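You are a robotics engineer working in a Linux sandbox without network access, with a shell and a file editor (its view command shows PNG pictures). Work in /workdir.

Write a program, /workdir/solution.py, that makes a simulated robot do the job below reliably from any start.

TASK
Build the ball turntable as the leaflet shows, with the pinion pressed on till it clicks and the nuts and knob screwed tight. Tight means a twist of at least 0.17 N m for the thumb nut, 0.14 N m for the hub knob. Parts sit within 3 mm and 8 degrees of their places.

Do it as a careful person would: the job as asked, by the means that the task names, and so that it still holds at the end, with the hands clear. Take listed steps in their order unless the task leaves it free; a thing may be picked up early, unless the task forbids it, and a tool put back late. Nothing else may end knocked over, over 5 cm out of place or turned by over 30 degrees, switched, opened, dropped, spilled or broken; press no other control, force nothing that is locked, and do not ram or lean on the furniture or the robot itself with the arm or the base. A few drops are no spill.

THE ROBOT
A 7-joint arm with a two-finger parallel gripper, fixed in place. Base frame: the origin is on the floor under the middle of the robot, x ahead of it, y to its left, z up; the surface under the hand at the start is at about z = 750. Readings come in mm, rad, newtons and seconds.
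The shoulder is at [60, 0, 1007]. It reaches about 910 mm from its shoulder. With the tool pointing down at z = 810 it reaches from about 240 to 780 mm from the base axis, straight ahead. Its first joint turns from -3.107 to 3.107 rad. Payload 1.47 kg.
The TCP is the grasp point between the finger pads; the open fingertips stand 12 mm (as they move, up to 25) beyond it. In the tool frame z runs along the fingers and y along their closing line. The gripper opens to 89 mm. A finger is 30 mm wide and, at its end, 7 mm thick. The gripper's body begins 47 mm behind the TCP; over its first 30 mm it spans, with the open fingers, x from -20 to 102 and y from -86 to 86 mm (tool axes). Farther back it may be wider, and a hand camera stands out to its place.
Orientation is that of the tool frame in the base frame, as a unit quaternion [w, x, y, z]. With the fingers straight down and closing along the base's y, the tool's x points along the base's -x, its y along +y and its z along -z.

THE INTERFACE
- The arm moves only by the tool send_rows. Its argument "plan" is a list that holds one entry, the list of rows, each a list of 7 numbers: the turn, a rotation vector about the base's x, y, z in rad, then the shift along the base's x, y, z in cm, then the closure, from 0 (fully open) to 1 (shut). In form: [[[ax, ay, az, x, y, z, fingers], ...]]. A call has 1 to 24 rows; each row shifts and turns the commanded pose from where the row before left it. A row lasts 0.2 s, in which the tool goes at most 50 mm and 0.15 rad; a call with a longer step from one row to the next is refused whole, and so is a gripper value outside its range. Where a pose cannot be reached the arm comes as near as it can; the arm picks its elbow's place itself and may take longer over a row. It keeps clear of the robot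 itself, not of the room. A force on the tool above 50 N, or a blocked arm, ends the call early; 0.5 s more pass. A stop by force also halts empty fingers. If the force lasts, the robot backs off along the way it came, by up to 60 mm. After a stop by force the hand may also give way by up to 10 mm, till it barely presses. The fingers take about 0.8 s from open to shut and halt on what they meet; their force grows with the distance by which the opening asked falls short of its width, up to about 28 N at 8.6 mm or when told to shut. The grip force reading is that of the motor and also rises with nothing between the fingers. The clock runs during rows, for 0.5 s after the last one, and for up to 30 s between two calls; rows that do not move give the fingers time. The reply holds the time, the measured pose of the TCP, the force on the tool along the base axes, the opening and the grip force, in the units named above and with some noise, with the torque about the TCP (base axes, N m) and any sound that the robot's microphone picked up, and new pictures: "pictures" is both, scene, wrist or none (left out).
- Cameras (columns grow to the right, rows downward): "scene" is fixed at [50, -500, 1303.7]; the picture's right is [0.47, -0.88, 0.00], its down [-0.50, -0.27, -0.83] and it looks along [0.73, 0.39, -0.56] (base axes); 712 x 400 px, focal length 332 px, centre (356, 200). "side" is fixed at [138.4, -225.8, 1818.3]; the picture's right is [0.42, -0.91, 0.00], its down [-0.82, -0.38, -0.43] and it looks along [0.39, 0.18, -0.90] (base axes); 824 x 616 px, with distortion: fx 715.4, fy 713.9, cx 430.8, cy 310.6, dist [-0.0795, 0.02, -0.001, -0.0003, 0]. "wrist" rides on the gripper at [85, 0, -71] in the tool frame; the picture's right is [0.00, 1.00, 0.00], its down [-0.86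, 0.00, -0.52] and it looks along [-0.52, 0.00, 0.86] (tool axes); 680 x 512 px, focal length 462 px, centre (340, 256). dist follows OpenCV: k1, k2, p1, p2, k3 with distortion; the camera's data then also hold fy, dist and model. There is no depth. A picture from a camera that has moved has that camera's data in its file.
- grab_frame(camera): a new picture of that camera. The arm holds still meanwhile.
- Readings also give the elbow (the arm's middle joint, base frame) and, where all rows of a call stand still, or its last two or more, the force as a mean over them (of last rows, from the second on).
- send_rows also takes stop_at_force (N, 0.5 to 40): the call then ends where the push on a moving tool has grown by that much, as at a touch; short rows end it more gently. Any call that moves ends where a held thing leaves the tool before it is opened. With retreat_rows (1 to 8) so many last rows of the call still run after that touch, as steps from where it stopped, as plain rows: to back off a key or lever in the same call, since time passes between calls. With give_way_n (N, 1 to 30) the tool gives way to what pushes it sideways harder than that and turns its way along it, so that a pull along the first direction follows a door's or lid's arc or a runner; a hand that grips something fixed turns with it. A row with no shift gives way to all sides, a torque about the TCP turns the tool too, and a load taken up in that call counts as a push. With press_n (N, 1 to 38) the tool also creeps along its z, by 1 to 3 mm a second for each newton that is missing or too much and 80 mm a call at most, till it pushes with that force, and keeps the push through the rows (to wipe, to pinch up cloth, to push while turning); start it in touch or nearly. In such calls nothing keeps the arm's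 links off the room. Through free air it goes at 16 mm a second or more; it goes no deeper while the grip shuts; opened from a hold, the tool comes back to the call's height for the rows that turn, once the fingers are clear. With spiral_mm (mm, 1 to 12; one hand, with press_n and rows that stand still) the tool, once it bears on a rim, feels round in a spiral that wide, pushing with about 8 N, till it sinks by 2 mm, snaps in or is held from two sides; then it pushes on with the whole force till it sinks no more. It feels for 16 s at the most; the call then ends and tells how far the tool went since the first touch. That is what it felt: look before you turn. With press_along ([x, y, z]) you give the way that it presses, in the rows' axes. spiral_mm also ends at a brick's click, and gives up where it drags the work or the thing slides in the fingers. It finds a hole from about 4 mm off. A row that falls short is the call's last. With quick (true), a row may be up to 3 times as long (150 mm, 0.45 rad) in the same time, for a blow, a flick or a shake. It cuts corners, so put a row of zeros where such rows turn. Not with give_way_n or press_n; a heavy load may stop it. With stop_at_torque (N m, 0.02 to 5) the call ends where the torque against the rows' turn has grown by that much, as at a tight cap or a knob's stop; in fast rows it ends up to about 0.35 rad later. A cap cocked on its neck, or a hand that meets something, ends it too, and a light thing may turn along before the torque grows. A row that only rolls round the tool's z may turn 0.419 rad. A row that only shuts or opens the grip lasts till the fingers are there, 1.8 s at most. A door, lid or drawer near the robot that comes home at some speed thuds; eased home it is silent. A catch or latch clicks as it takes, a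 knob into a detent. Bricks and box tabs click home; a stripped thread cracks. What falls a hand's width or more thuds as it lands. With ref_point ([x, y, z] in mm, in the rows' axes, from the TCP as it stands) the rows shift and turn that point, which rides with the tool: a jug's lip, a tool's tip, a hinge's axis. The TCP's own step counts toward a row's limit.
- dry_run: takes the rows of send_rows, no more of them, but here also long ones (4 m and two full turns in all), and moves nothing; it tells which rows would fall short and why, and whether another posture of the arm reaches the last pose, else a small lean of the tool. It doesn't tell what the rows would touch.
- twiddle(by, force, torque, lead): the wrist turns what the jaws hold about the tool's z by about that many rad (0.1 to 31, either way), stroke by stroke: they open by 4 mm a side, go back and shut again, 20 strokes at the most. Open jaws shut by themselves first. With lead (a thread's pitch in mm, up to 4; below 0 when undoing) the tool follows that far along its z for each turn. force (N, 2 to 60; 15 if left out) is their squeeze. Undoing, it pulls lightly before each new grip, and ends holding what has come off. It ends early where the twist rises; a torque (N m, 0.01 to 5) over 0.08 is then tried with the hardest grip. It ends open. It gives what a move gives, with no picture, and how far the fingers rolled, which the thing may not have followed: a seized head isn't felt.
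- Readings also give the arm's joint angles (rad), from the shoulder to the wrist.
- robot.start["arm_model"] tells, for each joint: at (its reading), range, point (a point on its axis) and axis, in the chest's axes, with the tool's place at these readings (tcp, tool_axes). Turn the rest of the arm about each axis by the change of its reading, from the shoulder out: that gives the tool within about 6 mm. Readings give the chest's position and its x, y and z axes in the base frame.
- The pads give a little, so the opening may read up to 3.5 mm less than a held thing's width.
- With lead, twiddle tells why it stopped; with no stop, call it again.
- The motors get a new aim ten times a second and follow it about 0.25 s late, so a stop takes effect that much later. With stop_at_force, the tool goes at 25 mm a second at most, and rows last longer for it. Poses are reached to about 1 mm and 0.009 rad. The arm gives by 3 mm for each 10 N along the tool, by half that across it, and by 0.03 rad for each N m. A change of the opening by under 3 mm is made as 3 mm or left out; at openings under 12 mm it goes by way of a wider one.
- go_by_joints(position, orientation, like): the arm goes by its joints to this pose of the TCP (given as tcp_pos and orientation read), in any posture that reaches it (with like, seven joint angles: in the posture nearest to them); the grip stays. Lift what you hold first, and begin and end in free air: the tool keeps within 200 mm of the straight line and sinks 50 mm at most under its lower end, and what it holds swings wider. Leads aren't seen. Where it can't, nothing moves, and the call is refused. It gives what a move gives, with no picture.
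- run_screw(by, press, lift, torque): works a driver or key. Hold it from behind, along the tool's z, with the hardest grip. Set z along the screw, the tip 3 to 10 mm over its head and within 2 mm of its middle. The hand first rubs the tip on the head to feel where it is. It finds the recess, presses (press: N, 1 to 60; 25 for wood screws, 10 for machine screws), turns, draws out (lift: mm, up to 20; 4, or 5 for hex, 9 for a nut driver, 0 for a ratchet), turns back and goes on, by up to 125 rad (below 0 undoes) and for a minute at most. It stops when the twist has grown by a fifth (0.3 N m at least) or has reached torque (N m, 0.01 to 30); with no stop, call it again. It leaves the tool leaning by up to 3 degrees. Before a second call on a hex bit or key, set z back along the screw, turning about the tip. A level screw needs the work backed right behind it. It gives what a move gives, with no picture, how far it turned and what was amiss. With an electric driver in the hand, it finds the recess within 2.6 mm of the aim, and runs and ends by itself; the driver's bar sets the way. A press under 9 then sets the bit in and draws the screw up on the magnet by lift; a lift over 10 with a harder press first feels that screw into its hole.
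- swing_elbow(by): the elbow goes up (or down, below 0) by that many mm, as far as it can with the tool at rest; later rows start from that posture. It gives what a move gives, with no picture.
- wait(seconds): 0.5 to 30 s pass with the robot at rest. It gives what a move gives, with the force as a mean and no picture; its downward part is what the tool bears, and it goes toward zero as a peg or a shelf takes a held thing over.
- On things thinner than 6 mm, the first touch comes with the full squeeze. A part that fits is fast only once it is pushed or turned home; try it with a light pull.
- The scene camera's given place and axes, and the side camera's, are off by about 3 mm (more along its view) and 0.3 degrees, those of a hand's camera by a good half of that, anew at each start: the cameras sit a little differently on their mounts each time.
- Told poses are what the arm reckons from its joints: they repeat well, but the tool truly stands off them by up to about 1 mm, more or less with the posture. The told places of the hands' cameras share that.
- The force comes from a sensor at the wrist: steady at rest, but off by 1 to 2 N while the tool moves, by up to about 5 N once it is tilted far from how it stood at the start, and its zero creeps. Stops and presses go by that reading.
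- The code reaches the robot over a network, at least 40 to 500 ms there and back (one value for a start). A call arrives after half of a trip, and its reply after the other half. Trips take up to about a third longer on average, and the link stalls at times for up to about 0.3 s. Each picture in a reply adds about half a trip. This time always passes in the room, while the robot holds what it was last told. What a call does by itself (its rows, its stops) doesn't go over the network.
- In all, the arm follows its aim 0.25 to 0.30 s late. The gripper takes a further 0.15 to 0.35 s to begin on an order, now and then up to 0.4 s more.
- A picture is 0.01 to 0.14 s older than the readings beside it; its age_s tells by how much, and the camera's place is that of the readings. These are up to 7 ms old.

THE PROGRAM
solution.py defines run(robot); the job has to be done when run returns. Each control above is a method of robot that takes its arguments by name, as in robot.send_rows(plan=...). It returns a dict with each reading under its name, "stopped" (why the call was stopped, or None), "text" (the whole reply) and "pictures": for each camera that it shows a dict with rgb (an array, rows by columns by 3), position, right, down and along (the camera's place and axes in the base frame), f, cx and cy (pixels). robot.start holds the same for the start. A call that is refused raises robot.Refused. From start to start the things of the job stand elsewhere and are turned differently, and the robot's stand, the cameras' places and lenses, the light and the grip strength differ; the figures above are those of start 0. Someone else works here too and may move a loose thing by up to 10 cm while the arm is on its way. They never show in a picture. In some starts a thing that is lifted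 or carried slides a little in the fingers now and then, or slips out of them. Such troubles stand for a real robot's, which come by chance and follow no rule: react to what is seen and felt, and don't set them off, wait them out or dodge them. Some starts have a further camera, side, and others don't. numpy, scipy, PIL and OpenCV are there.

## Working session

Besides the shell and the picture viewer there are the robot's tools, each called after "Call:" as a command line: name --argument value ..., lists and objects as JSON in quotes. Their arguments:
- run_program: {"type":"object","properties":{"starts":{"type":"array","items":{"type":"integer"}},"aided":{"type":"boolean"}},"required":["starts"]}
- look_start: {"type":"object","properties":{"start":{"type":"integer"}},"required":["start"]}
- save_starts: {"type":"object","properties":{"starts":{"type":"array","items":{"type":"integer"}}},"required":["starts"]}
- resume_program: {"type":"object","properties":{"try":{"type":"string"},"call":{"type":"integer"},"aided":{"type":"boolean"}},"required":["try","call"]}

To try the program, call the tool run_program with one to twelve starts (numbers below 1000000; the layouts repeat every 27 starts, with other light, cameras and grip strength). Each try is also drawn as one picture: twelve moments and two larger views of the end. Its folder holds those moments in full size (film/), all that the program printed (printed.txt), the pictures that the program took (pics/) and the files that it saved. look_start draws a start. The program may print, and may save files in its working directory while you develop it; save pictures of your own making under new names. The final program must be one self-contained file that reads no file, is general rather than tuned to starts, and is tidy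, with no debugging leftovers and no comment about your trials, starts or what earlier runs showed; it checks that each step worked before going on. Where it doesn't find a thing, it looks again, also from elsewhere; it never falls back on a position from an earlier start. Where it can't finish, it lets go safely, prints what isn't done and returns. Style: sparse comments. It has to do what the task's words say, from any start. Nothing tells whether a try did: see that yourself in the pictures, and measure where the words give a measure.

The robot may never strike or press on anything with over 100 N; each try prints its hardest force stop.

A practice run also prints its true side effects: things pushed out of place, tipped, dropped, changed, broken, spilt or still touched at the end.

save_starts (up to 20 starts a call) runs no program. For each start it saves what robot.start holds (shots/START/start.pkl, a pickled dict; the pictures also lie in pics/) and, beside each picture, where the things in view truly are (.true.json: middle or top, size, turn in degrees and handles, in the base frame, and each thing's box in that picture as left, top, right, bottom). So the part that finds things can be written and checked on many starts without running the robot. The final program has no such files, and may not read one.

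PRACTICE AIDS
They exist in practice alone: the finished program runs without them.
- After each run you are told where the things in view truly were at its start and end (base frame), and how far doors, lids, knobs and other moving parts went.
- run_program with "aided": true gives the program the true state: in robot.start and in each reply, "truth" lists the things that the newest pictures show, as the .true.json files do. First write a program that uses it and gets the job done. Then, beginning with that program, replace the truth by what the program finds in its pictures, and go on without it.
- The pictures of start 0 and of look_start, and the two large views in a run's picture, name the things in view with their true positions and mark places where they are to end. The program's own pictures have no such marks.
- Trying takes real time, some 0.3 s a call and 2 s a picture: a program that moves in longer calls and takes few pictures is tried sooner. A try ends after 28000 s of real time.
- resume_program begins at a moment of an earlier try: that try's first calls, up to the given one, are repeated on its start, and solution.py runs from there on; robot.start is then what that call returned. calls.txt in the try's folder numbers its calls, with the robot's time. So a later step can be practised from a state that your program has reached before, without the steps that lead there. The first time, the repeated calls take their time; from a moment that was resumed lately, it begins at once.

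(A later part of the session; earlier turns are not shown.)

```bash
cd /workdir && ls && wc -l src/* && cat mk.sh && cat src/a_head.py src/b_shape.py src/c_parts.py
```

```text
__pycache__
build.sh
calib2.py
calib_dev.py
det_dev.py
devrun.py
devtail.py
devx.py
dims.py
dv.py
e.py
ed.py
fing_dev.py
lens.pkl
lib0.py
mk.sh
montage.py
o1.txt
o2.txt
pics
rp.py
runs
shots
show.sh
sol.py
sol_old.py
sol_prev.py
solution.py
src
src_old
src_v1
src_v2
st1.py
start0
t1.py
t10.py
t2.py
t3.py
t4.py
t5.pkl
t5.py
t6.py
t7.py
t8.pkl
t8.py
t9.py
t_pin.py
tr.sh
v.py
x_drop.py
x_scr.py
  102 src/a_head.py
  125 src/b_shape.py
  155 src/c_parts.py
  138 src/d_view.py
   53 src/e_fit.py
  181 src/f_arm.py
  180 src/g_find.py
  276 src/h_plan.py
  410 src/i_hand.py
 1620 total
cd /workdir; sh build.sh; if [ "$1" = pure ]; then cp sol.py solution.py; else cat sol.py devtail.py $1 > solution.py; fi; python3 -c "import solution"; wc -l sol.py
"""Builds the ball turntable of the leaflet with one arm and its wrist camera.

Parts are found by colour and shape, then measured by fitting 3-D edge models
to the pictures. Lengths are in mm, angles in rad, forces in N.
"""
import itertools

import cv2
import numpy as np
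from scipy.spatial.transform import Rotation

PI = np.pi
UP = np.array([0.0, 0.0, 1.0])
DOWN = np.diag([-1.0, 1.0, -1.0])
LENS_AXES = Rotation.from_rotvec([0, -0.5431, 0]).as_matrix() @ np.array(
    [[0.0, -1, 0], [1, 0, 0], [0, 0, 1]])


def vec(*values):
    return np.array(values, float)


def norm(v):
    return np.linalg.norm(v, axis=-1)


def unit(v):
    return v / np.maximum(norm(v), 1e-9)[..., None]


def turn(rotvec):
    return Rotation.from_rotvec(rotvec).as_matrix()


def rotvec(R):
    return Rotation.from_matrix(R).as_rotvec()


def about_z(angle):
    return turn([0, 0, angle])


def leaning(axis):
    """The shortest turn that takes the vertical to this axis."""
    normal = np.cross(UP, unit(axis))
    return turn(unit(normal) * np.arctan2(norm(normal), unit(axis)[2]))


def wrap(angle, period=2 * PI):
    return (angle + period / 2) % period - period / 2


class Pose:
    def __init__(self, p=(0, 0, 0), R=None):
        self.p = np.array(p, float)
        self.R = np.eye(3) if R is None else np.array(R, float)

    def __call__(self, points):
        return np.asarray(points, float) @ self.R.T + self.p

    def __matmul__(self, other):
        return Pose(self(other.p), self.R @ other.R)

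    def inv(self):
        return Pose(-self.p @ self.R, self.R.T)

    def nudged(self, d):
        """Shifted by d[:3] and turned by d[3:] about its own origin."""
        return Pose(self.p + d[:3], turn(d[3:]) @ self.R)

    def turned(self, R, about):
        """Turned by R, in the outer axes, about a point given in its own."""
        return Pose(self(about) - R @ self.R @ about, R @ self.R)

    @property
    def yaw(self):
        return np.arctan2(self.R[1, 0] - self.R[0, 1], self.R[0, 0] + self.R[1, 1])

    @property
    def tilt(self):
        return np.arccos(np.clip(self.R[2, 2], -1, 1))


def upright(p, yaw=0.0):
    return Pose(p, about_z(yaw))


def raised(pose, by):
    return Pose(pose.p + by * UP, pose.R)


def backed(pose, by):
    return Pose(pose((0, 0, -by)), pose.R)


def grid(radius, step):
    ticks = np.arange(-(radius // step), radius // step + 1) * step
    cells = np.stack(np.meshgrid(ticks, ticks, 0), -1).reshape(-1, 3)
    return cells[norm(cells) <= radius + 1e-6]


LENS = Pose((85, 0, -71), LENS_AXES)


# ---------------------------------------------------------------- edge models

class Shape:
    """Edges that a part shows, and the solids that hide what lies behind it.

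    The side of a shiny one shows streaks as well as its outline.
    """

    def __init__(self, shiny=False):
        self.points = np.zeros((0, 3))
        self.tangents = np.zeros((0, 3))
        self.cones = []
        self.boxes = []
        self.outlines = []
        self.ball = None
        self.under = None
        self.shiny = shiny
        self.toothless = None

    def edges(self, points, tangents):
        self.points = np.vstack([self.points, points])
        self.tangents = np.vstack([self.tangents, unit(tangents)])
        return self

    def ring(self, r, z, at=(0, 0)):
        a = np.linspace(0, 2 * PI, int(np.clip(5 * r, 20, 120)), endpoint=False)
        c, s = np.cos(a), np.sin(a)
        return self.edges(np.c_[at[0] + r * c, at[1] + r * s, z + 0 * a], np.c_[-s, c, 0 * a])

    def line(self, a, b, step=2.0):
        a, b = vec(*a), vec(*b)
        n = max(1, int(norm(b - a) / step))
        t = (np.arange(n)[:, None] + 0.5) / n
        return self.edges(a + t * (b - a), np.tile(b - a, (n, 1)))

    def path(self, corners, z, step=2.0, closed=True):
        corners = list(corners)
        for a, b in zip(corners, corners[1:] + corners[:1] * closed):
            self.line((*a, z), (*b, z), step)
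        return self

    def cone(self, r0, z0, z1, r1=None, at=(0, 0), outline=True):
        cone = (at[0], at[1], z0, z1, r0, r0 if r1 is None else r1)
        self.cones.append(cone)
        if outline:
            self.outlines.append(cone)
        return self

    def box(self, low, high):
        self.boxes.append((vec(*low), vec(*high)))
        return self

    def gear(self, teeth, tip, root, z0, z1):
        pitch = 2 * PI / teeth
        for k in range(teeth):
            corners = [(r * np.cos((k + a) * pitch), r * np.sin((k + a) * pitch)) for r, a in
                       ((root, -0.3), (tip, -0.13), (tip, 0.13), (root, 0.3), (root, 0.7))]
            self.path(corners, z1, closed=False)
        self.toothless = (self.toothless or Shape()).ring((tip + root) / 2, z1)
        return self.cone(tip - 0.5, z0, z1, outline=False)

    def below(self, under):
        """Adds edges that count only when the part is seen from its side or from below."""
        self.under = under
        return self

    def seen_from(self, eye):
        """Edge points and tangents, with the outlines of the round solids."""
        shown = [self, self.under] if self.under and unit(eye)[2] < 0.4 else [self]
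        points, tangents = [s.points for s in shown], [s.tangents for s in shown]
        if self.ball:
            to_eye = eye - self.ball * UP
            lift = self.ball ** 2 / norm(to_eye)
            rim = Shape().ring(np.sqrt(self.ball ** 2 - lift ** 2), lift)
            R = leaning(to_eye)
            return rim.points @ R.T + self.ball * UP, rim.tangents @ R.T
        for x, y, z0, z1, r0, r1 in sum((s.outlines for s in shown), []):
            d = eye[:2] - (x, y)
            reach = (r0 + (r1 - r0) * (eye[2] - z0) / (z1 - z0)) / max(norm(d), 1e-6)
            if abs(reach) > 0.9:
                continue
            n = max(2, int((z1 - z0) / 1.5))
            t = (np.arange(n)[:, None] + 0.5) / n
            sides = vec(-1, -0.18, 0.18, 1) if self.shiny and unit(eye)[2] < 0.5 else vec(-1, 1)
            for a in np.arctan2(d[1], d[0]) + np.arccos(reach) * sides:
                low = vec(x + r0 * np.cos(a), y + r0 * np.sin(a), z0)
                high = vec(x + r1 * np.cos(a), y + r1 * np.sin(a), z1)
                points.append(low + t * (high - low))
                tangents.append(np.tile(unit(high - low), (n, 1)))
        return np.vstack(points), np.vstack(tangents)

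    def contains(self, P, margin=0.0):
        inside = np.zeros(P.shape[:-1], bool)
        z = P[..., 2]
        for x, y, z0, z1, r0, r1 in self.cones:
            r = r0 + (r1 - r0) * np.clip((z - z0) / (z1 - z0), 0, 1) + margin
            inside |= ((z > z0 - margin) & (z < z1 + margin)
                       & ((P[..., 0] - x) ** 2 + (P[..., 1] - y) ** 2 < r * r))
        for low, high in self.boxes:
            inside |= np.all((P > low - margin) & (P < high + margin), axis=-1)
        return inside

    def surface(self, step=3.0):
        """Points spread over the solids' faces."""
        def ticks(a, b):
            return np.linspace(a, b, 2 + int(abs(b - a) / step))

        out = []
        for x, y, z0, z1, r0, r1 in self.cones:
            levels = [(r0 + (r1 - r0) * (z - z0) / (z1 - z0), z) for z in ticks(z0, z1)]
            ends = [(r, z) for rim, z in ((r0, z0), (r1, z1)) for r in ticks(0, rim)[:-1]]
            for r, z in levels + ends:
                a = ticks(0, 2 * PI * r) / max(r, 1e-6)
                out.append(np.c_[x + r * np.cos(a), y + r * np.sin(a), z + 0 * a])
        for low, high in self.boxes:
            P = np.stack(np.meshgrid(*map(ticks, low, high)), -1).reshape(-1, 3)
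            out.append(P[np.any(P == high, axis=1) | np.any(P == low, axis=1)])
        return np.vstack(out)

    def hides(self, points, eye, margin):
        steps = np.r_[np.arange(1.0, 12, 1.0), np.arange(12.0, 160, 2.0)]
        rays = points[:, None] + steps[:, None] * unit(eye - points)[:, None]
        return self.contains(rays, margin).any(axis=1)


# ---------------------------------------------------------------- the kit
# Each part has its origin in the middle of its underside, z up.

TABLE, MAT, PLATE = 750.0, 756.0, 768.0
TIGHT = 0.25  # N m, with a margin over what nuts and knob need
AXLE, STUDS, CRADLE = (0.0, -46.45), ((-42.0, 0.0), (42.0, 0.0)), (0.0, 34.5)
BOSSES = [(46.3 * np.cos(a), 46.3 * np.sin(a)) for a in np.arange(3) * 2 * PI / 3]


def base_shape():
    """The origin is on the plate's top, under the idler pin."""
    shape = Shape().path([(-56.6, -100), (56.6, -100), (56.6, 87.2), (-56.6, 87.2)], 0, 4)
    for half in (24.45, 21.7):
        near, far = CRADLE[1] - half, CRADLE[1] + half
        shape.path([(10.8, far), (half, far), (half, near), (-half, near), (-half, far),
                    (-10.8, far)], 7.4, closed=False)
    for side, at in zip((-1, 1), STUDS):
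        shape.box((side * 23.1 - 1.3, 10.1, 0), (side * 23.1 + 1.3, 58.9, 7.4))
        shape.cone(2.8, 0, 55, at=at)
    shape.ring(5.8, 27.3).cone(5.8, 0, 27.3).cone(2.86, 27.3, 51)
    shape.ring(8.8, 28, AXLE).cone(8.8, 0, 28, at=AXLE).cone(3.82, 28, 97, at=AXLE)
    return shape.box((-56.6, -100, -12), (56.6, 87.2, 0))


def motor_shape():
    a, b = 20.95, 17.4
    shape = Shape().path([(a, -b), (a, b), (b, a), (-b, a), (-a, b), (-a, -b), (-b, -a), (b, -a)],
                         22.9)
    for x in (-15.5, 15.5):
        shape.ring(1.32, 22.9, (x, 15.5)).ring(1.32, 22.9, (x, -15.5))
    for side, z in itertools.product((-a, a), (7.05, 15.75)):
        shape.line((-16, side, z), (16, side, z), 4).line((side, -16, z), (side, 16, z), 4)
    shape.ring(10.95, 24.8).cone(10.95, 22.9, 24.8, outline=False)
    shape.cone(2.5, 24.8, 37, outline=False).box((-8, a, 1), (8, 27.8, 7))
    return shape.box((-a, -b, 0), (a, b, 22.9)).box((-b, -a, 0), (b, a, 22.9))


def connector_shape():
    shape = Shape().path([(-8, 21.5), (-8, 27.8), (8, 27.8), (8, 21.5)], 7, 0.7, closed=False)
    for x in (-8, 8):
        shape.line((x, 27.8, 0.7), (x, 27.8, 7), 0.7)
    return shape.line((-8, 27.8, 0.7), (8, 27.8, 0.7), 0.7).box((-8, 21, 0.7), (8, 27.8, 7))


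def pinion_shape():
    shape = Shape(shiny=True).gear(14, 11.85, 8.97, 0, 12).ring(2.55, 12)
    return shape.below(Shape().gear(14, 11.85, 8.97, 0, 0).ring(2.55, 0).cone(11.5, 0, 12))


def tube_shape():
    shape = Shape(shiny=True).ring(5.9, 46).ring(3.23, 46).cone(5.9, 0, 46)
    return shape.below(Shape().ring(5.9, 0).ring(3.23, 0))


def bridge_shape():
    shape = Shape().box((-52.9, -11.9, 0), (52.9, 11.9, 5)).ring(3.41, 5)
    for side, at in zip((-1, 1), STUDS):
        shape.line((-47, side * 11.92, 5), (47, side * 11.92, 5))
        shape.line((side * 52.9, -6, 5), (side * 52.9, 6, 5)).ring(3.41, 5, at)
    return shape


def knurled_shape(r, collar, top, bore):
    shape = Shape().ring(r, top).ring(r, collar).cone(r, collar, top).ring(bore, 0)
    return shape.cone(7, 0, collar, outline=False).below(Shape().ring(7, 0))


def platter_shape():
    shape = Shape().ring(66, 5.7).cone(66, 0, 5.7, outline=False)
    for at in BOSSES:
        shape.ring(15.57, 8.75, at).cone(15.57, 5.7, 8.75, at=at, outline=False)
    return shape.ring(11.85, 20).ring(4.16, 20).cone(11.85, 5.7, 20)


def ball_shape():
    shape = Shape()
    shape.ball = 20.0
    profile = [(20 * np.sin(a), 20 - 20 * np.cos(a)) for a in np.linspace(0, PI, 7)]
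    for (r0, z0), (r1, z1) in zip(profile, profile[1:]):
        shape.cone(r0, z0, z1, r1)
    return shape


# Colours as ranges of hue (degrees, from -60), saturation and value. Brass glares from above.
BLUE = [((198, 0.42, 0.15), (230, 1, 1))]
ORANGE = [((15, 0.6, 0.2), (36, 1, 1))]
RED = [((-14, 0.5, 0.12), (14, 1, 1))]
SEAL = [((-20, 0.2, 0.2), (18, 1, 1))]
YELLOW = [((38, 0.5, 0.25), (62, 1, 1))]
BRASS = [((28, 0.27, 0.08), (72, 1, 1)), ((25, 0.03, 0.86), (130, 1, 1))]
BLACK = [((-60, 0, 0), (300, 0.25, 0.38))]
GREY = [((-60, 0, 0.2), (300, 0.2, 0.9))]
PALE = [((-60, 0, 0.3), (300, 0.3, 1))]


class Kind:
    """A sort of part.

    The pads bear on it, width apart, between the heights of grip and stay over ledge. Its edges
    repeat so often in a turn; it can be gripped from so many sides (0: any). Tipped over, it
    comes to rest at one of the tilts; if it flips, either end may be up.
    """

    def __init__(self, name, shape, colour, width=0, grip=None, ledge=-5, repeats=0, sides=0,
                 offsets=(0,), tilts=(), flips=False, share=0.8, shut=0):
        self.name, self.shape, self.colour, self.share = name, shape, colour, share
        self.width, self.grip, self.ledge, self.offsets = width, grip, ledge, offsets
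        self.shut = shut
        self.repeats, self.sides, self.tilts, self.flips = repeats, sides, (0, *tilts), flips
        self.cloud = shape.surface()
        self.height = self.cloud[:, 2].max()
        self.radius = norm(self.cloud[:, :2]).max()
        self.middle = UP * self.height / 2

    def resting(self, tilt):
        """Its pose on a floor at z = 0."""
        pose = Pose(R=turn((0, tilt, 0)))
        return Pose(-pose(self.middle) * (1, 1, 0) - UP * pose(self.cloud)[:, 2].min(), pose.R)


BASE = Kind("base", base_shape(), GREY, repeats=1, share=0.5)
BEARING = Kind("bearing", Shape().ring(10.9, 7).ring(9.35, 7).ring(5.87, 7).ring(4.14, 7)
               .cone(10.9, 0, 7), SEAL, 21.8, (-2, 7), flips=True, share=0.3)
MOTOR = Kind("motor", motor_shape(), PALE, 41.9, (9.5, 22.9), 9, repeats=4, sides=4)
DOUBLE_GEAR = Kind("double gear", Shape().gear(32, 25.4, 22.4, 0, 6).gear(14, 11.9, 9, 6, 18)
                   .ring(3.13, 18), PALE, 20, (7.5, 18), 7.2, repeats=32)
PINION = Kind("pinion", pinion_shape(), BRASS, 20, (1.5, 12), repeats=14, tilts=[PI / 2],
              flips=True)
BIG_GEAR = Kind("big gear", Shape().gear(48, 37.4, 34.5, 0, 8).ring(9.9, 37).ring(4.14, 37)
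                .cone(9.9, 8, 37), ORANGE, 19.8, (19, 37), 10, repeats=48)
TUBE = Kind("spacer tube", tube_shape(), PALE, 11.8, (33, 46), tilts=[PI / 2], flips=True,
            share=0.5)
BRIDGE = Kind("bridge", bridge_shape(), BLUE, 23.8, (-1, 5), repeats=2, sides=2,
              offsets=(-26, 26), flips=True)
NUT = Kind("thumb nut", knurled_shape(12.23, 4.2, 13, 3.13).ring(3.13, 13), BRASS, 24.5, (3, 13),
           tilts=[PI / 2, PI])
PLATTER = Kind("platter", platter_shape(), BLUE, 23.7, (11, 20), 10.5, repeats=3)
KNOB = Kind("knob", knurled_shape(12.9, 6.8, 17.2, 3.4), BLACK, 25.8, (5, 17),
            tilts=[PI / 2, 0.86, PI])
STAND = Kind("ball stand", Shape().ring(14.6, 30).ring(8.92, 30).ring(18.5, 0).ring(16, 0)
             .cone(18.5, 0, 30, 14.6), RED, 33, (14, 30), tilts=[1.7, PI])
BALL = Kind("ball", ball_shape(), YELLOW, 40, (10, 20), shut=30)
CONNECTOR = connector_shape()


class Thing:
    def __init__(self, kind, pose, merit=0.0):
        self.kind, self.pose, self.merit = kind, pose, merit
        self.placed = False

    @property
    def middle(self):
        return self.pose(self.kind.middle)
```

```bash
cd /workdir && cat src/d_view.py src/e_fit.py src/f_arm.py
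```

```text
# --------------------------------------------------------------------- vision

def sample(image, uv):
    flat = np.ascontiguousarray(uv, np.float32).reshape(-1, 2)
    count = len(flat)
    grid = np.vstack([flat, np.zeros((1024 - count % 1024, 2), np.float32)]).reshape(-1, 1024, 2)
    out = cv2.remap(image, grid, None, cv2.INTER_LINEAR, borderMode=cv2.BORDER_REPLICATE)
    return out.reshape(grid.shape[0] * 1024, -1)[:count].reshape(uv.shape[:-1] + image.shape[2:])


def edge_field(rgb):
    """Each pixel's edge direction, as cosine and sine of twice its angle, faded where weak."""
    gx, gy = (cv2.Sobel(rgb, -1, *d, ksize=3) / 8 for d in ((1, 0), (0, 1)))
    field = np.dstack([(gx * gx - gy * gy).sum(axis=2), (2 * gx * gy).sum(axis=2)])
    return field / (norm(field) + 8 * np.sqrt(norm(field)) + 1e-6)[..., None]


def doubled(normals):
    nx, ny = normals.T
    return np.c_[nx * nx - ny * ny, 2 * nx * ny]


def fingertip(gap):
    """How far the fingertips stand beyond the TCP."""
    return np.sqrt(55.0 ** 2 - (gap / 2 - 9) ** 2) - 29.5


class View:
    """A wrist picture together with the poses of camera and tool."""

    def __init__(self, reply, lens):
        picture = reply["pictures"]["wrist"]
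        self.f, self.centre = picture["f"], vec(picture["cx"], picture["cy"]) - 0.5
        u, _, v = np.linalg.svd(np.array([picture[k] for k in ("right", "down", "along")]).T)
        self.tool = Pose(reply["tcp_pos"], u @ v @ LENS_AXES.T)
        self.gap = reply["finger_gap"]
        self.rgb = cv2.GaussianBlur(picture["rgb"].astype(np.float32), (0, 0), 0.7)
        self.size = vec(*self.rgb.shape[1::-1])
        self.hsv = cv2.cvtColor(self.rgb / 255, cv2.COLOR_RGB2HSV)
        self.hsv[..., 0] = (self.hsv[..., 0] + 60) % 360 - 60
        self.calibrate(lens)

    def calibrate(self, lens):
        self.camera = self.tool @ lens
        self.eye = self.camera.p
        self.free = np.ones(self.rgb.shape[:2], np.uint8)
        tip = fingertip(self.gap) - 1.85
        for side in (-1, 1):
            corners = [(x * wide, side * (self.gap / 2 + y), tip - back) for x in (-1, 1)
                       for back, wide, thick in ((-0.5, 16, 7.6), (37, 16, 14), (53, 17, 34))
                       for y in (-0.3, thick)]
            self.blank(self.free, self.tool(corners))
        inner = cv2.erode(self.free, np.ones((3, 3), np.uint8), borderValue=0)
        self.field = edge_field(self.rgb) * inner[..., None]

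    def blank(self, mask, corners):
        uv = np.clip(self.project(corners), -20000, 20000)
        cv2.fillConvexPoly(mask, cv2.convexHull(np.int32(uv.round())), 0)

    def coloured(self, colour):
        return np.max([cv2.inRange(self.hsv, vec(*a), vec(*b)) for a, b in colour], axis=0) // 255

    def project(self, points):
        q = (points - self.camera.p) @ self.camera.R
        return self.centre + self.f * q[..., :2] / np.maximum(q[..., 2:], 1e-3)

    def on_plane(self, uv, z):
        uv = np.asarray(uv, float)
        ray = np.concatenate([(uv - self.centre) / self.f, np.ones_like(uv[..., :1])], -1)
        ray = ray @ self.camera.R.T
        return self.eye + ray * ((z - self.eye[2]) / ray[..., 2:])

    def shows(self, uv, border=4):
        inside = np.all((uv > border) & (uv < self.size - border), axis=-1)
        return inside & (sample(self.free, uv) > 0)

    def normals(self, points, tangents):
        along = unit(self.project(points + 0.1 * tangents) - self.project(points))
        return np.c_[-along[:, 1], along[:, 0]]

    def visible(self, shape, pose, others=(), most=1000):
        """The edge points of the shape (own frame) that nothing hides."""
        eye = pose.inv()(self.eye)
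        points, tangents = shape.seen_from(eye)
        points, tangents = (a[::1 + len(a) // most] for a in (points, tangents))
        keep = self.shows(self.project(pose(points))) & ~shape.hides(points, eye, -0.25)
        for other, where in others:
            back = where.inv()
            keep[keep] = ~other.hides(back(pose(points[keep])), back(self.eye), 0.4)
        return points[keep], tangents[keep]

    def find_edges(self, uv, normals, reach):
        """Offset (pixels, along the normals) and strength of the best edge near each point."""
        s = np.arange(-np.ceil(reach) - 1.5, np.ceil(reach) + 1.6, 0.5)
        along = np.c_[normals[:, 1], -normals[:, 0]]
        line = uv[:, None] + s[:, None] * normals[:, None]
        profile = sum(sample(self.rgb, line + k * along[:, None]) for k in (-1, 0, 1)) / 3
        slope, s = norm(profile[:, 2:] - profile[:, :-2]), s[1:-1]
        peak = (slope[:, 1:-1] >= slope[:, :-2]) & (slope[:, 1:-1] > slope[:, 2:])
        merit = peak * np.sqrt(slope[:, 1:-1]) * np.exp(-0.5 * (s[1:-1] / (0.7 * reach)) ** 2)
        k, row = merit.argmax(axis=1) + 1, np.arange(len(uv))
        a, b, c = slope[row, k - 1], slope[row, k], slope[row, k + 1]
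        offset = s[k] + 0.25 * np.clip((a - c) / np.minimum(a - 2 * b + c, -1e-6), -1, 1)
        return offset, b * peak[row, k - 1]


def finger_edges(gap):
    shape, tip, y = Shape(), fingertip(gap) - 1.85, gap / 2 + 0.09
    for k in (-1, 1):
        shape.line((-11, k * y, tip - 0.11), (11, k * y, tip - 0.11), 1.5)
        shape.line((-14.74, k * y, tip - 3), (-14.74, k * y, tip - 22), 1.3)
        shape.line((15.83, k * (y + 6.88), tip - 2), (15.83, k * (y + 6.88), tip - 14), 0.9)
        shape.line((14.83, k * (y + 3), tip), (14.83, k * (y + 6), tip), 0.5)
    return shape


def lens_from_fingers(views):
    """The camera's true seat on the hand, from where the fingers show in its pictures."""
    lens, stiffness = LENS, 2 / np.square([1.5] * 3 + [0.002] * 3)
    for reach in (16, 10, 6, 3, 2, 2):
        H = np.diag(stiffness)
        g = -stiffness * np.r_[lens.p - LENS.p, rotvec(lens.R @ LENS.R.T)]
        for view in views:
            shape = finger_edges(view.gap)
            points, shots = view.tool(shape.points), []
            for d in np.vstack([1e-3 * np.eye(6), np.zeros(6)]):
                view.camera = view.tool @ lens.nudged(d)
                shots.append(view.project(points))
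            uv, normals = shots.pop(), view.normals(points, shape.tangents @ view.tool.R.T)
            offset, strength = view.find_edges(uv, normals, reach)
            J = ((np.array(shots) - uv) * normals).sum(axis=2).T / 1e-3
            weight = np.clip((strength - 5) / 30, 0, 1) / (1 + (offset / max(0.5, reach / 3)) ** 2)
            weight *= (uv[:, 1] < view.size[1] - 5) / len(views)
            H, g = H + J.T @ (J * weight[:, None]), g + J.T @ (weight * offset)
        lens = lens.nudged(np.linalg.solve(H, g))
    return lens


class Fit:
    def __init__(self, pose, support, count):
        self.pose, self.support, self.count = pose, support, count


def scan(shape, poses, views, shifts=np.zeros((1, 3)), others=()):
    """Of these poses, each moved by each shift, the one whose edges match best, and its merit.

    Edges along and across the part's main direction both have to match.
    """
    best = (poses[0], -1.0)
    for pose in poses:
        totals, counts = np.zeros((len(shifts), 2)), np.zeros(2)
        for view in views:
            points, tangents = view.visible(shape, pose, others, 200)
            if len(points):
                expected = doubled(view.normals(pose(points), tangents @ pose.R.T))
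                seen = sample(view.field, view.project(pose(points) + shifts[:, None]))
                along = expected @ expected.mean(axis=0) > 0
                totals += (seen * expected).sum(axis=2) @ np.c_[along, ~along]
                counts += along.sum(), (~along).sum()
        merits = np.sort(totals / (counts + 5), axis=1) @ (0.7, 0.3)
        if merits.max() > best[1]:
            best = (Pose(pose.p + shifts[merits.argmax()], pose.R), merits.max())
    return best


def fit(shape, pose, views, sigma, others=(), in_hand=False, prior=None,
        reaches=(4, 3, 2, 1.5, 1.5)):
    """Least-squares pose from edges; sigma tells how far it may stray from the prior."""
    prior = prior or pose
    stiffness = 2.0 / np.square(sigma)
    for reach in reaches:
        stray = np.r_[pose.p - prior.p, rotvec(pose.R @ prior.R.T)]
        H, g, hits, count = np.diag(stiffness), -stiffness * stray, 0, 0
        for view in views:
            frame = view.tool if in_hand else Pose()
            where = frame @ pose
            points, tangents = view.visible(shape, where, others)
            if not len(points):
                continue
            uv = view.project(where(points))
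            normals = view.normals(where(points), tangents @ where.R.T)
            offset, strength = view.find_edges(uv, normals, reach)
            J = np.array([((view.project((frame @ pose.nudged(d))(points)) - uv) * normals).sum(1)
                          for d in 1e-3 * np.eye(6)]).T / 1e-3
            weight = np.clip((strength - 2) / 12, 0, 1) / (1 + (offset / max(0.5, reach / 3)) ** 2)
            H, g = H + J.T @ (J * weight[:, None]), g + J.T @ (weight * offset)
            hits, count = hits + np.sum((strength > 4) & (abs(offset) < 0.9)), count + len(points)
        pose = pose.nudged(np.linalg.solve(H, g))
    return Fit(pose, hits / max(count, 1), count)


# ------------------------------------------------------------------------ arm

SHOULDER = vec(60, 0, 1007)
OPEN = 88.9


def hand(p, yaw, lean=(0, 0, 0)):
    """Tool pose: fingers down, turned by yaw, then leant by a rotation vector."""
    return Pose(p, turn(lean) @ about_z(yaw) @ DOWN)


def yaw_and_lean(pose):
    axis = np.cross(UP, -pose.R[:, 2])
    lean = unit(axis) * np.arctan2(norm(axis), -pose.R[2, 2])
    return Pose(R=turn(-lean) @ pose.R @ DOWN).yaw, lean


def azimuth(p):
    return np.arctan2(p[1], p[0] - SHOULDER[0])


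def wrist_point(pose, forearm=None):
    """Where the forearm ends, from the shoulder."""
    along = pose.R[:, 2]
    flange = pose.p - 247 * along - SHOULDER
    forearm = flange if forearm is None else forearm
    return flange - 76 * unit(forearm - (forearm @ along) * along)


def wrist_joints(pose):
    """The forearm's roll, the wrist's bend and the hand's roll, with the elbow up."""
    along, forearm = pose.R[:, 2], None
    for _ in range(3):
        wrist = wrist_point(pose, forearm)
        reach, out = np.clip(norm(wrist), 60, 648), unit(wrist * (1, 1, 0))
        dip = (np.arccos((351 ** 2 + reach ** 2 - 298 ** 2) / (2 * 351 * reach)) + 0.22
               - np.arcsin(unit(wrist)[2]))
        forearm = np.cos(dip) * out - np.sin(dip) * UP
    side, under = vec(-out[1], out[0], 0), -np.sin(dip) * out - np.cos(dip) * UP
    x, y, z = forearm @ pose.R
    return np.arctan2(along @ side, along @ under), np.arctan2(np.hypot(x, y), z), np.arctan2(-y, x)


def spare_reach(pose):
    return 630 - norm(wrist_point(pose))


def within_reach(pose):
    while spare_reach(pose) < 0:
        pose = Pose(pose.p - 3 * unit((pose.p - SHOULDER) * (1, 1, 0)), pose.R)
    return pose


def between(start, goal, step):
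    """Poses from after start up to goal, turning the way round that the wrist allows."""
    (yaw0, lean0), (yaw1, lean1) = yaw_and_lean(start), yaw_and_lean(goal)
    spin = wrap(yaw1 - yaw0)
    if abs(spin) > 0.3 or norm(goal.p - start.p) > 100:
        before, after = (azimuth(p.p) - sum(wrist_joints(p)[::2]) for p in (start, goal))
        spin += 2 * PI * round((after - before - spin) / (2 * PI))
    count = int(np.ceil(max(norm(goal.p - start.p) / step,
                            (abs(spin) + norm(lean1 - lean0)) / 0.145, 1)))
    return [hand(start.p + t * (goal.p - start.p), yaw0 + t * spin, lean0 + t * (lean1 - lean0))
            for t in np.arange(1, count + 1) / count]


def camera_at(eye, target, yaw=-PI / 2):
    """The tool pose that has the camera at eye, looking at target."""
    R = hand(eye, yaw).R
    now, wanted = R @ LENS.R[:, 2], unit(vec(*target) - eye)
    axis = np.cross(now, wanted)
    R = turn(unit(axis) * np.arctan2(norm(axis), now @ wanted)) @ R
    return Pose(eye - R @ LENS.p, R)


class Arm:
    """Keeps track of the commanded pose, so that goals can be given outright."""

    def __init__(self, robot):
        self.robot = robot
        self.open_to(robot.start["finger_gap"])
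        self.heard = ""
        self.take(robot.start, True)

    def take(self, reply, resync=False, arrived=True):
        self.reply = reply
        w, x, y, z = reply["orientation"]
        self.pose = Pose(reply["tcp_pos"], Rotation.from_quat([x, y, z, w]).as_matrix())
        self.gap = reply["finger_gap"]
        self.stopped = reply["stopped"] or ""
        self.heard += str(reply.get("heard") or "")
        if resync or self.stopped or arrived and norm(self.pose.p - self.aim.p) > 6:
            self.aim = self.pose

    def send(self, rows, picture=False, **options):
        for k in range(0, len(rows), 24):
            plan = [[[float(v) for v in row] for row in rows[k:k + 24]]]
            last = k + 24 >= len(rows)
            if picture and last:
                options["pictures"] = "wrist"
            self.take(self.robot.send_rows(plan=plan, **options), "press_n" in options, last)
            if self.stopped:
                break
        return self.reply

    def still(self, count=1):
        return [[0, 0, 0, 0, 0, 0, self.closure]] * count

    def rows_to(self, goal, step):
        rows = []
        for pose in between(self.aim, goal, step):
            rows.append([*rotvec(pose.R @ self.aim.R.T), *(pose.p - self.aim.p) / 10, self.closure])
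            self.aim = pose
        return rows

    def move(self, *goals, step=48.0, rest=0, **options):
        rows = [row for goal in goals for row in self.rows_to(goal, step)]
        return self.send(rows + self.still(rest), **options)

    def settle(self, goal, within=0.35):
        """The joints move in steps, so each fresh approach lands a little differently."""
        bias = np.zeros(3)
        for k in range(7):
            aim = Pose(goal.p + bias, goal.R)
            self.move(*[raised(aim, 5 + k % 3)] * (k > 0), aim)
            miss = (goal.p - self.pose.p) * (1, 1, 0)
            if self.stopped or norm(miss) < within + 0.03 * k:
                break
            bias += 0.4 * miss

    def lower(self, by, step, force):
        """Straight down; tells whether a touch came first."""
        goal = raised(self.aim, self.pose.p[2] - by - self.aim.p[2])
        self.move(goal, step=step, stop_at_force=force)
        return bool(self.stopped)

    def press(self, force, rows, **options):
        self.send(self.still(rows), press_n=force, press_along=[0, 0, -1], **options)

    def open_to(self, gap):
        """Sets the opening for the rows to come."""
        self.closure = float(np.clip(1 - gap / OPEN, 0, 1))

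    def grip(self, gap):
        self.open_to(gap)
        self.send(self.still(2))
        if self.stopped:
            self.send(self.still(3))

    def twiddle(self, **options):
        """Turns what the jaws hold, then rolls the open hand back from its joint's end."""
        self.take(self.robot.twiddle(**options), True)
        self.open_to(self.gap)
        why, wrist = self.stopped, self.reply["joint angles"][6]
        self.send([[0, 0, 0.14 * np.sign(wrist), 0, 0, 0, self.closure]]
                  * int((abs(wrist) - 2.1) / 0.14))
        self.aim = Pose(self.aim.p, self.pose.R)
        return why

    @property
    def awry(self):
        """Whether the elbow has wandered aside or the wrist has folded over."""
        _, pitch, swing, _, roll, bend, _ = self.reply["joint angles"]
        return abs(swing) > 1.3 or abs(swing * pitch) > 0.6 or abs(roll) > 2.1 or bend < 0

    def straighten(self):
        """Rises, and takes up the posture with the elbow up."""
        self.aim = self.pose
        self.move(within_reach(raised(self.aim, max(1050 - self.aim.p[2], 0))), step=25)
        around = azimuth(self.aim.p)
        self.by_joints(hand(SHOULDER + about_z(around) @ (450, 0, 50), around - 2))

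    def by_joints(self, goal):
        x, y, z, w = Rotation.from_matrix(goal.R).as_quat()
        like = [azimuth(goal.p), 0.2, 0, 1.7, *wrist_joints(goal)]
        self.aim = goal
        self.take(self.robot.go_by_joints(
            position=goal.p.tolist(), orientation=[float(v) for v in (w, x, y, z)],
            like=[float(v) for v in like]))
```

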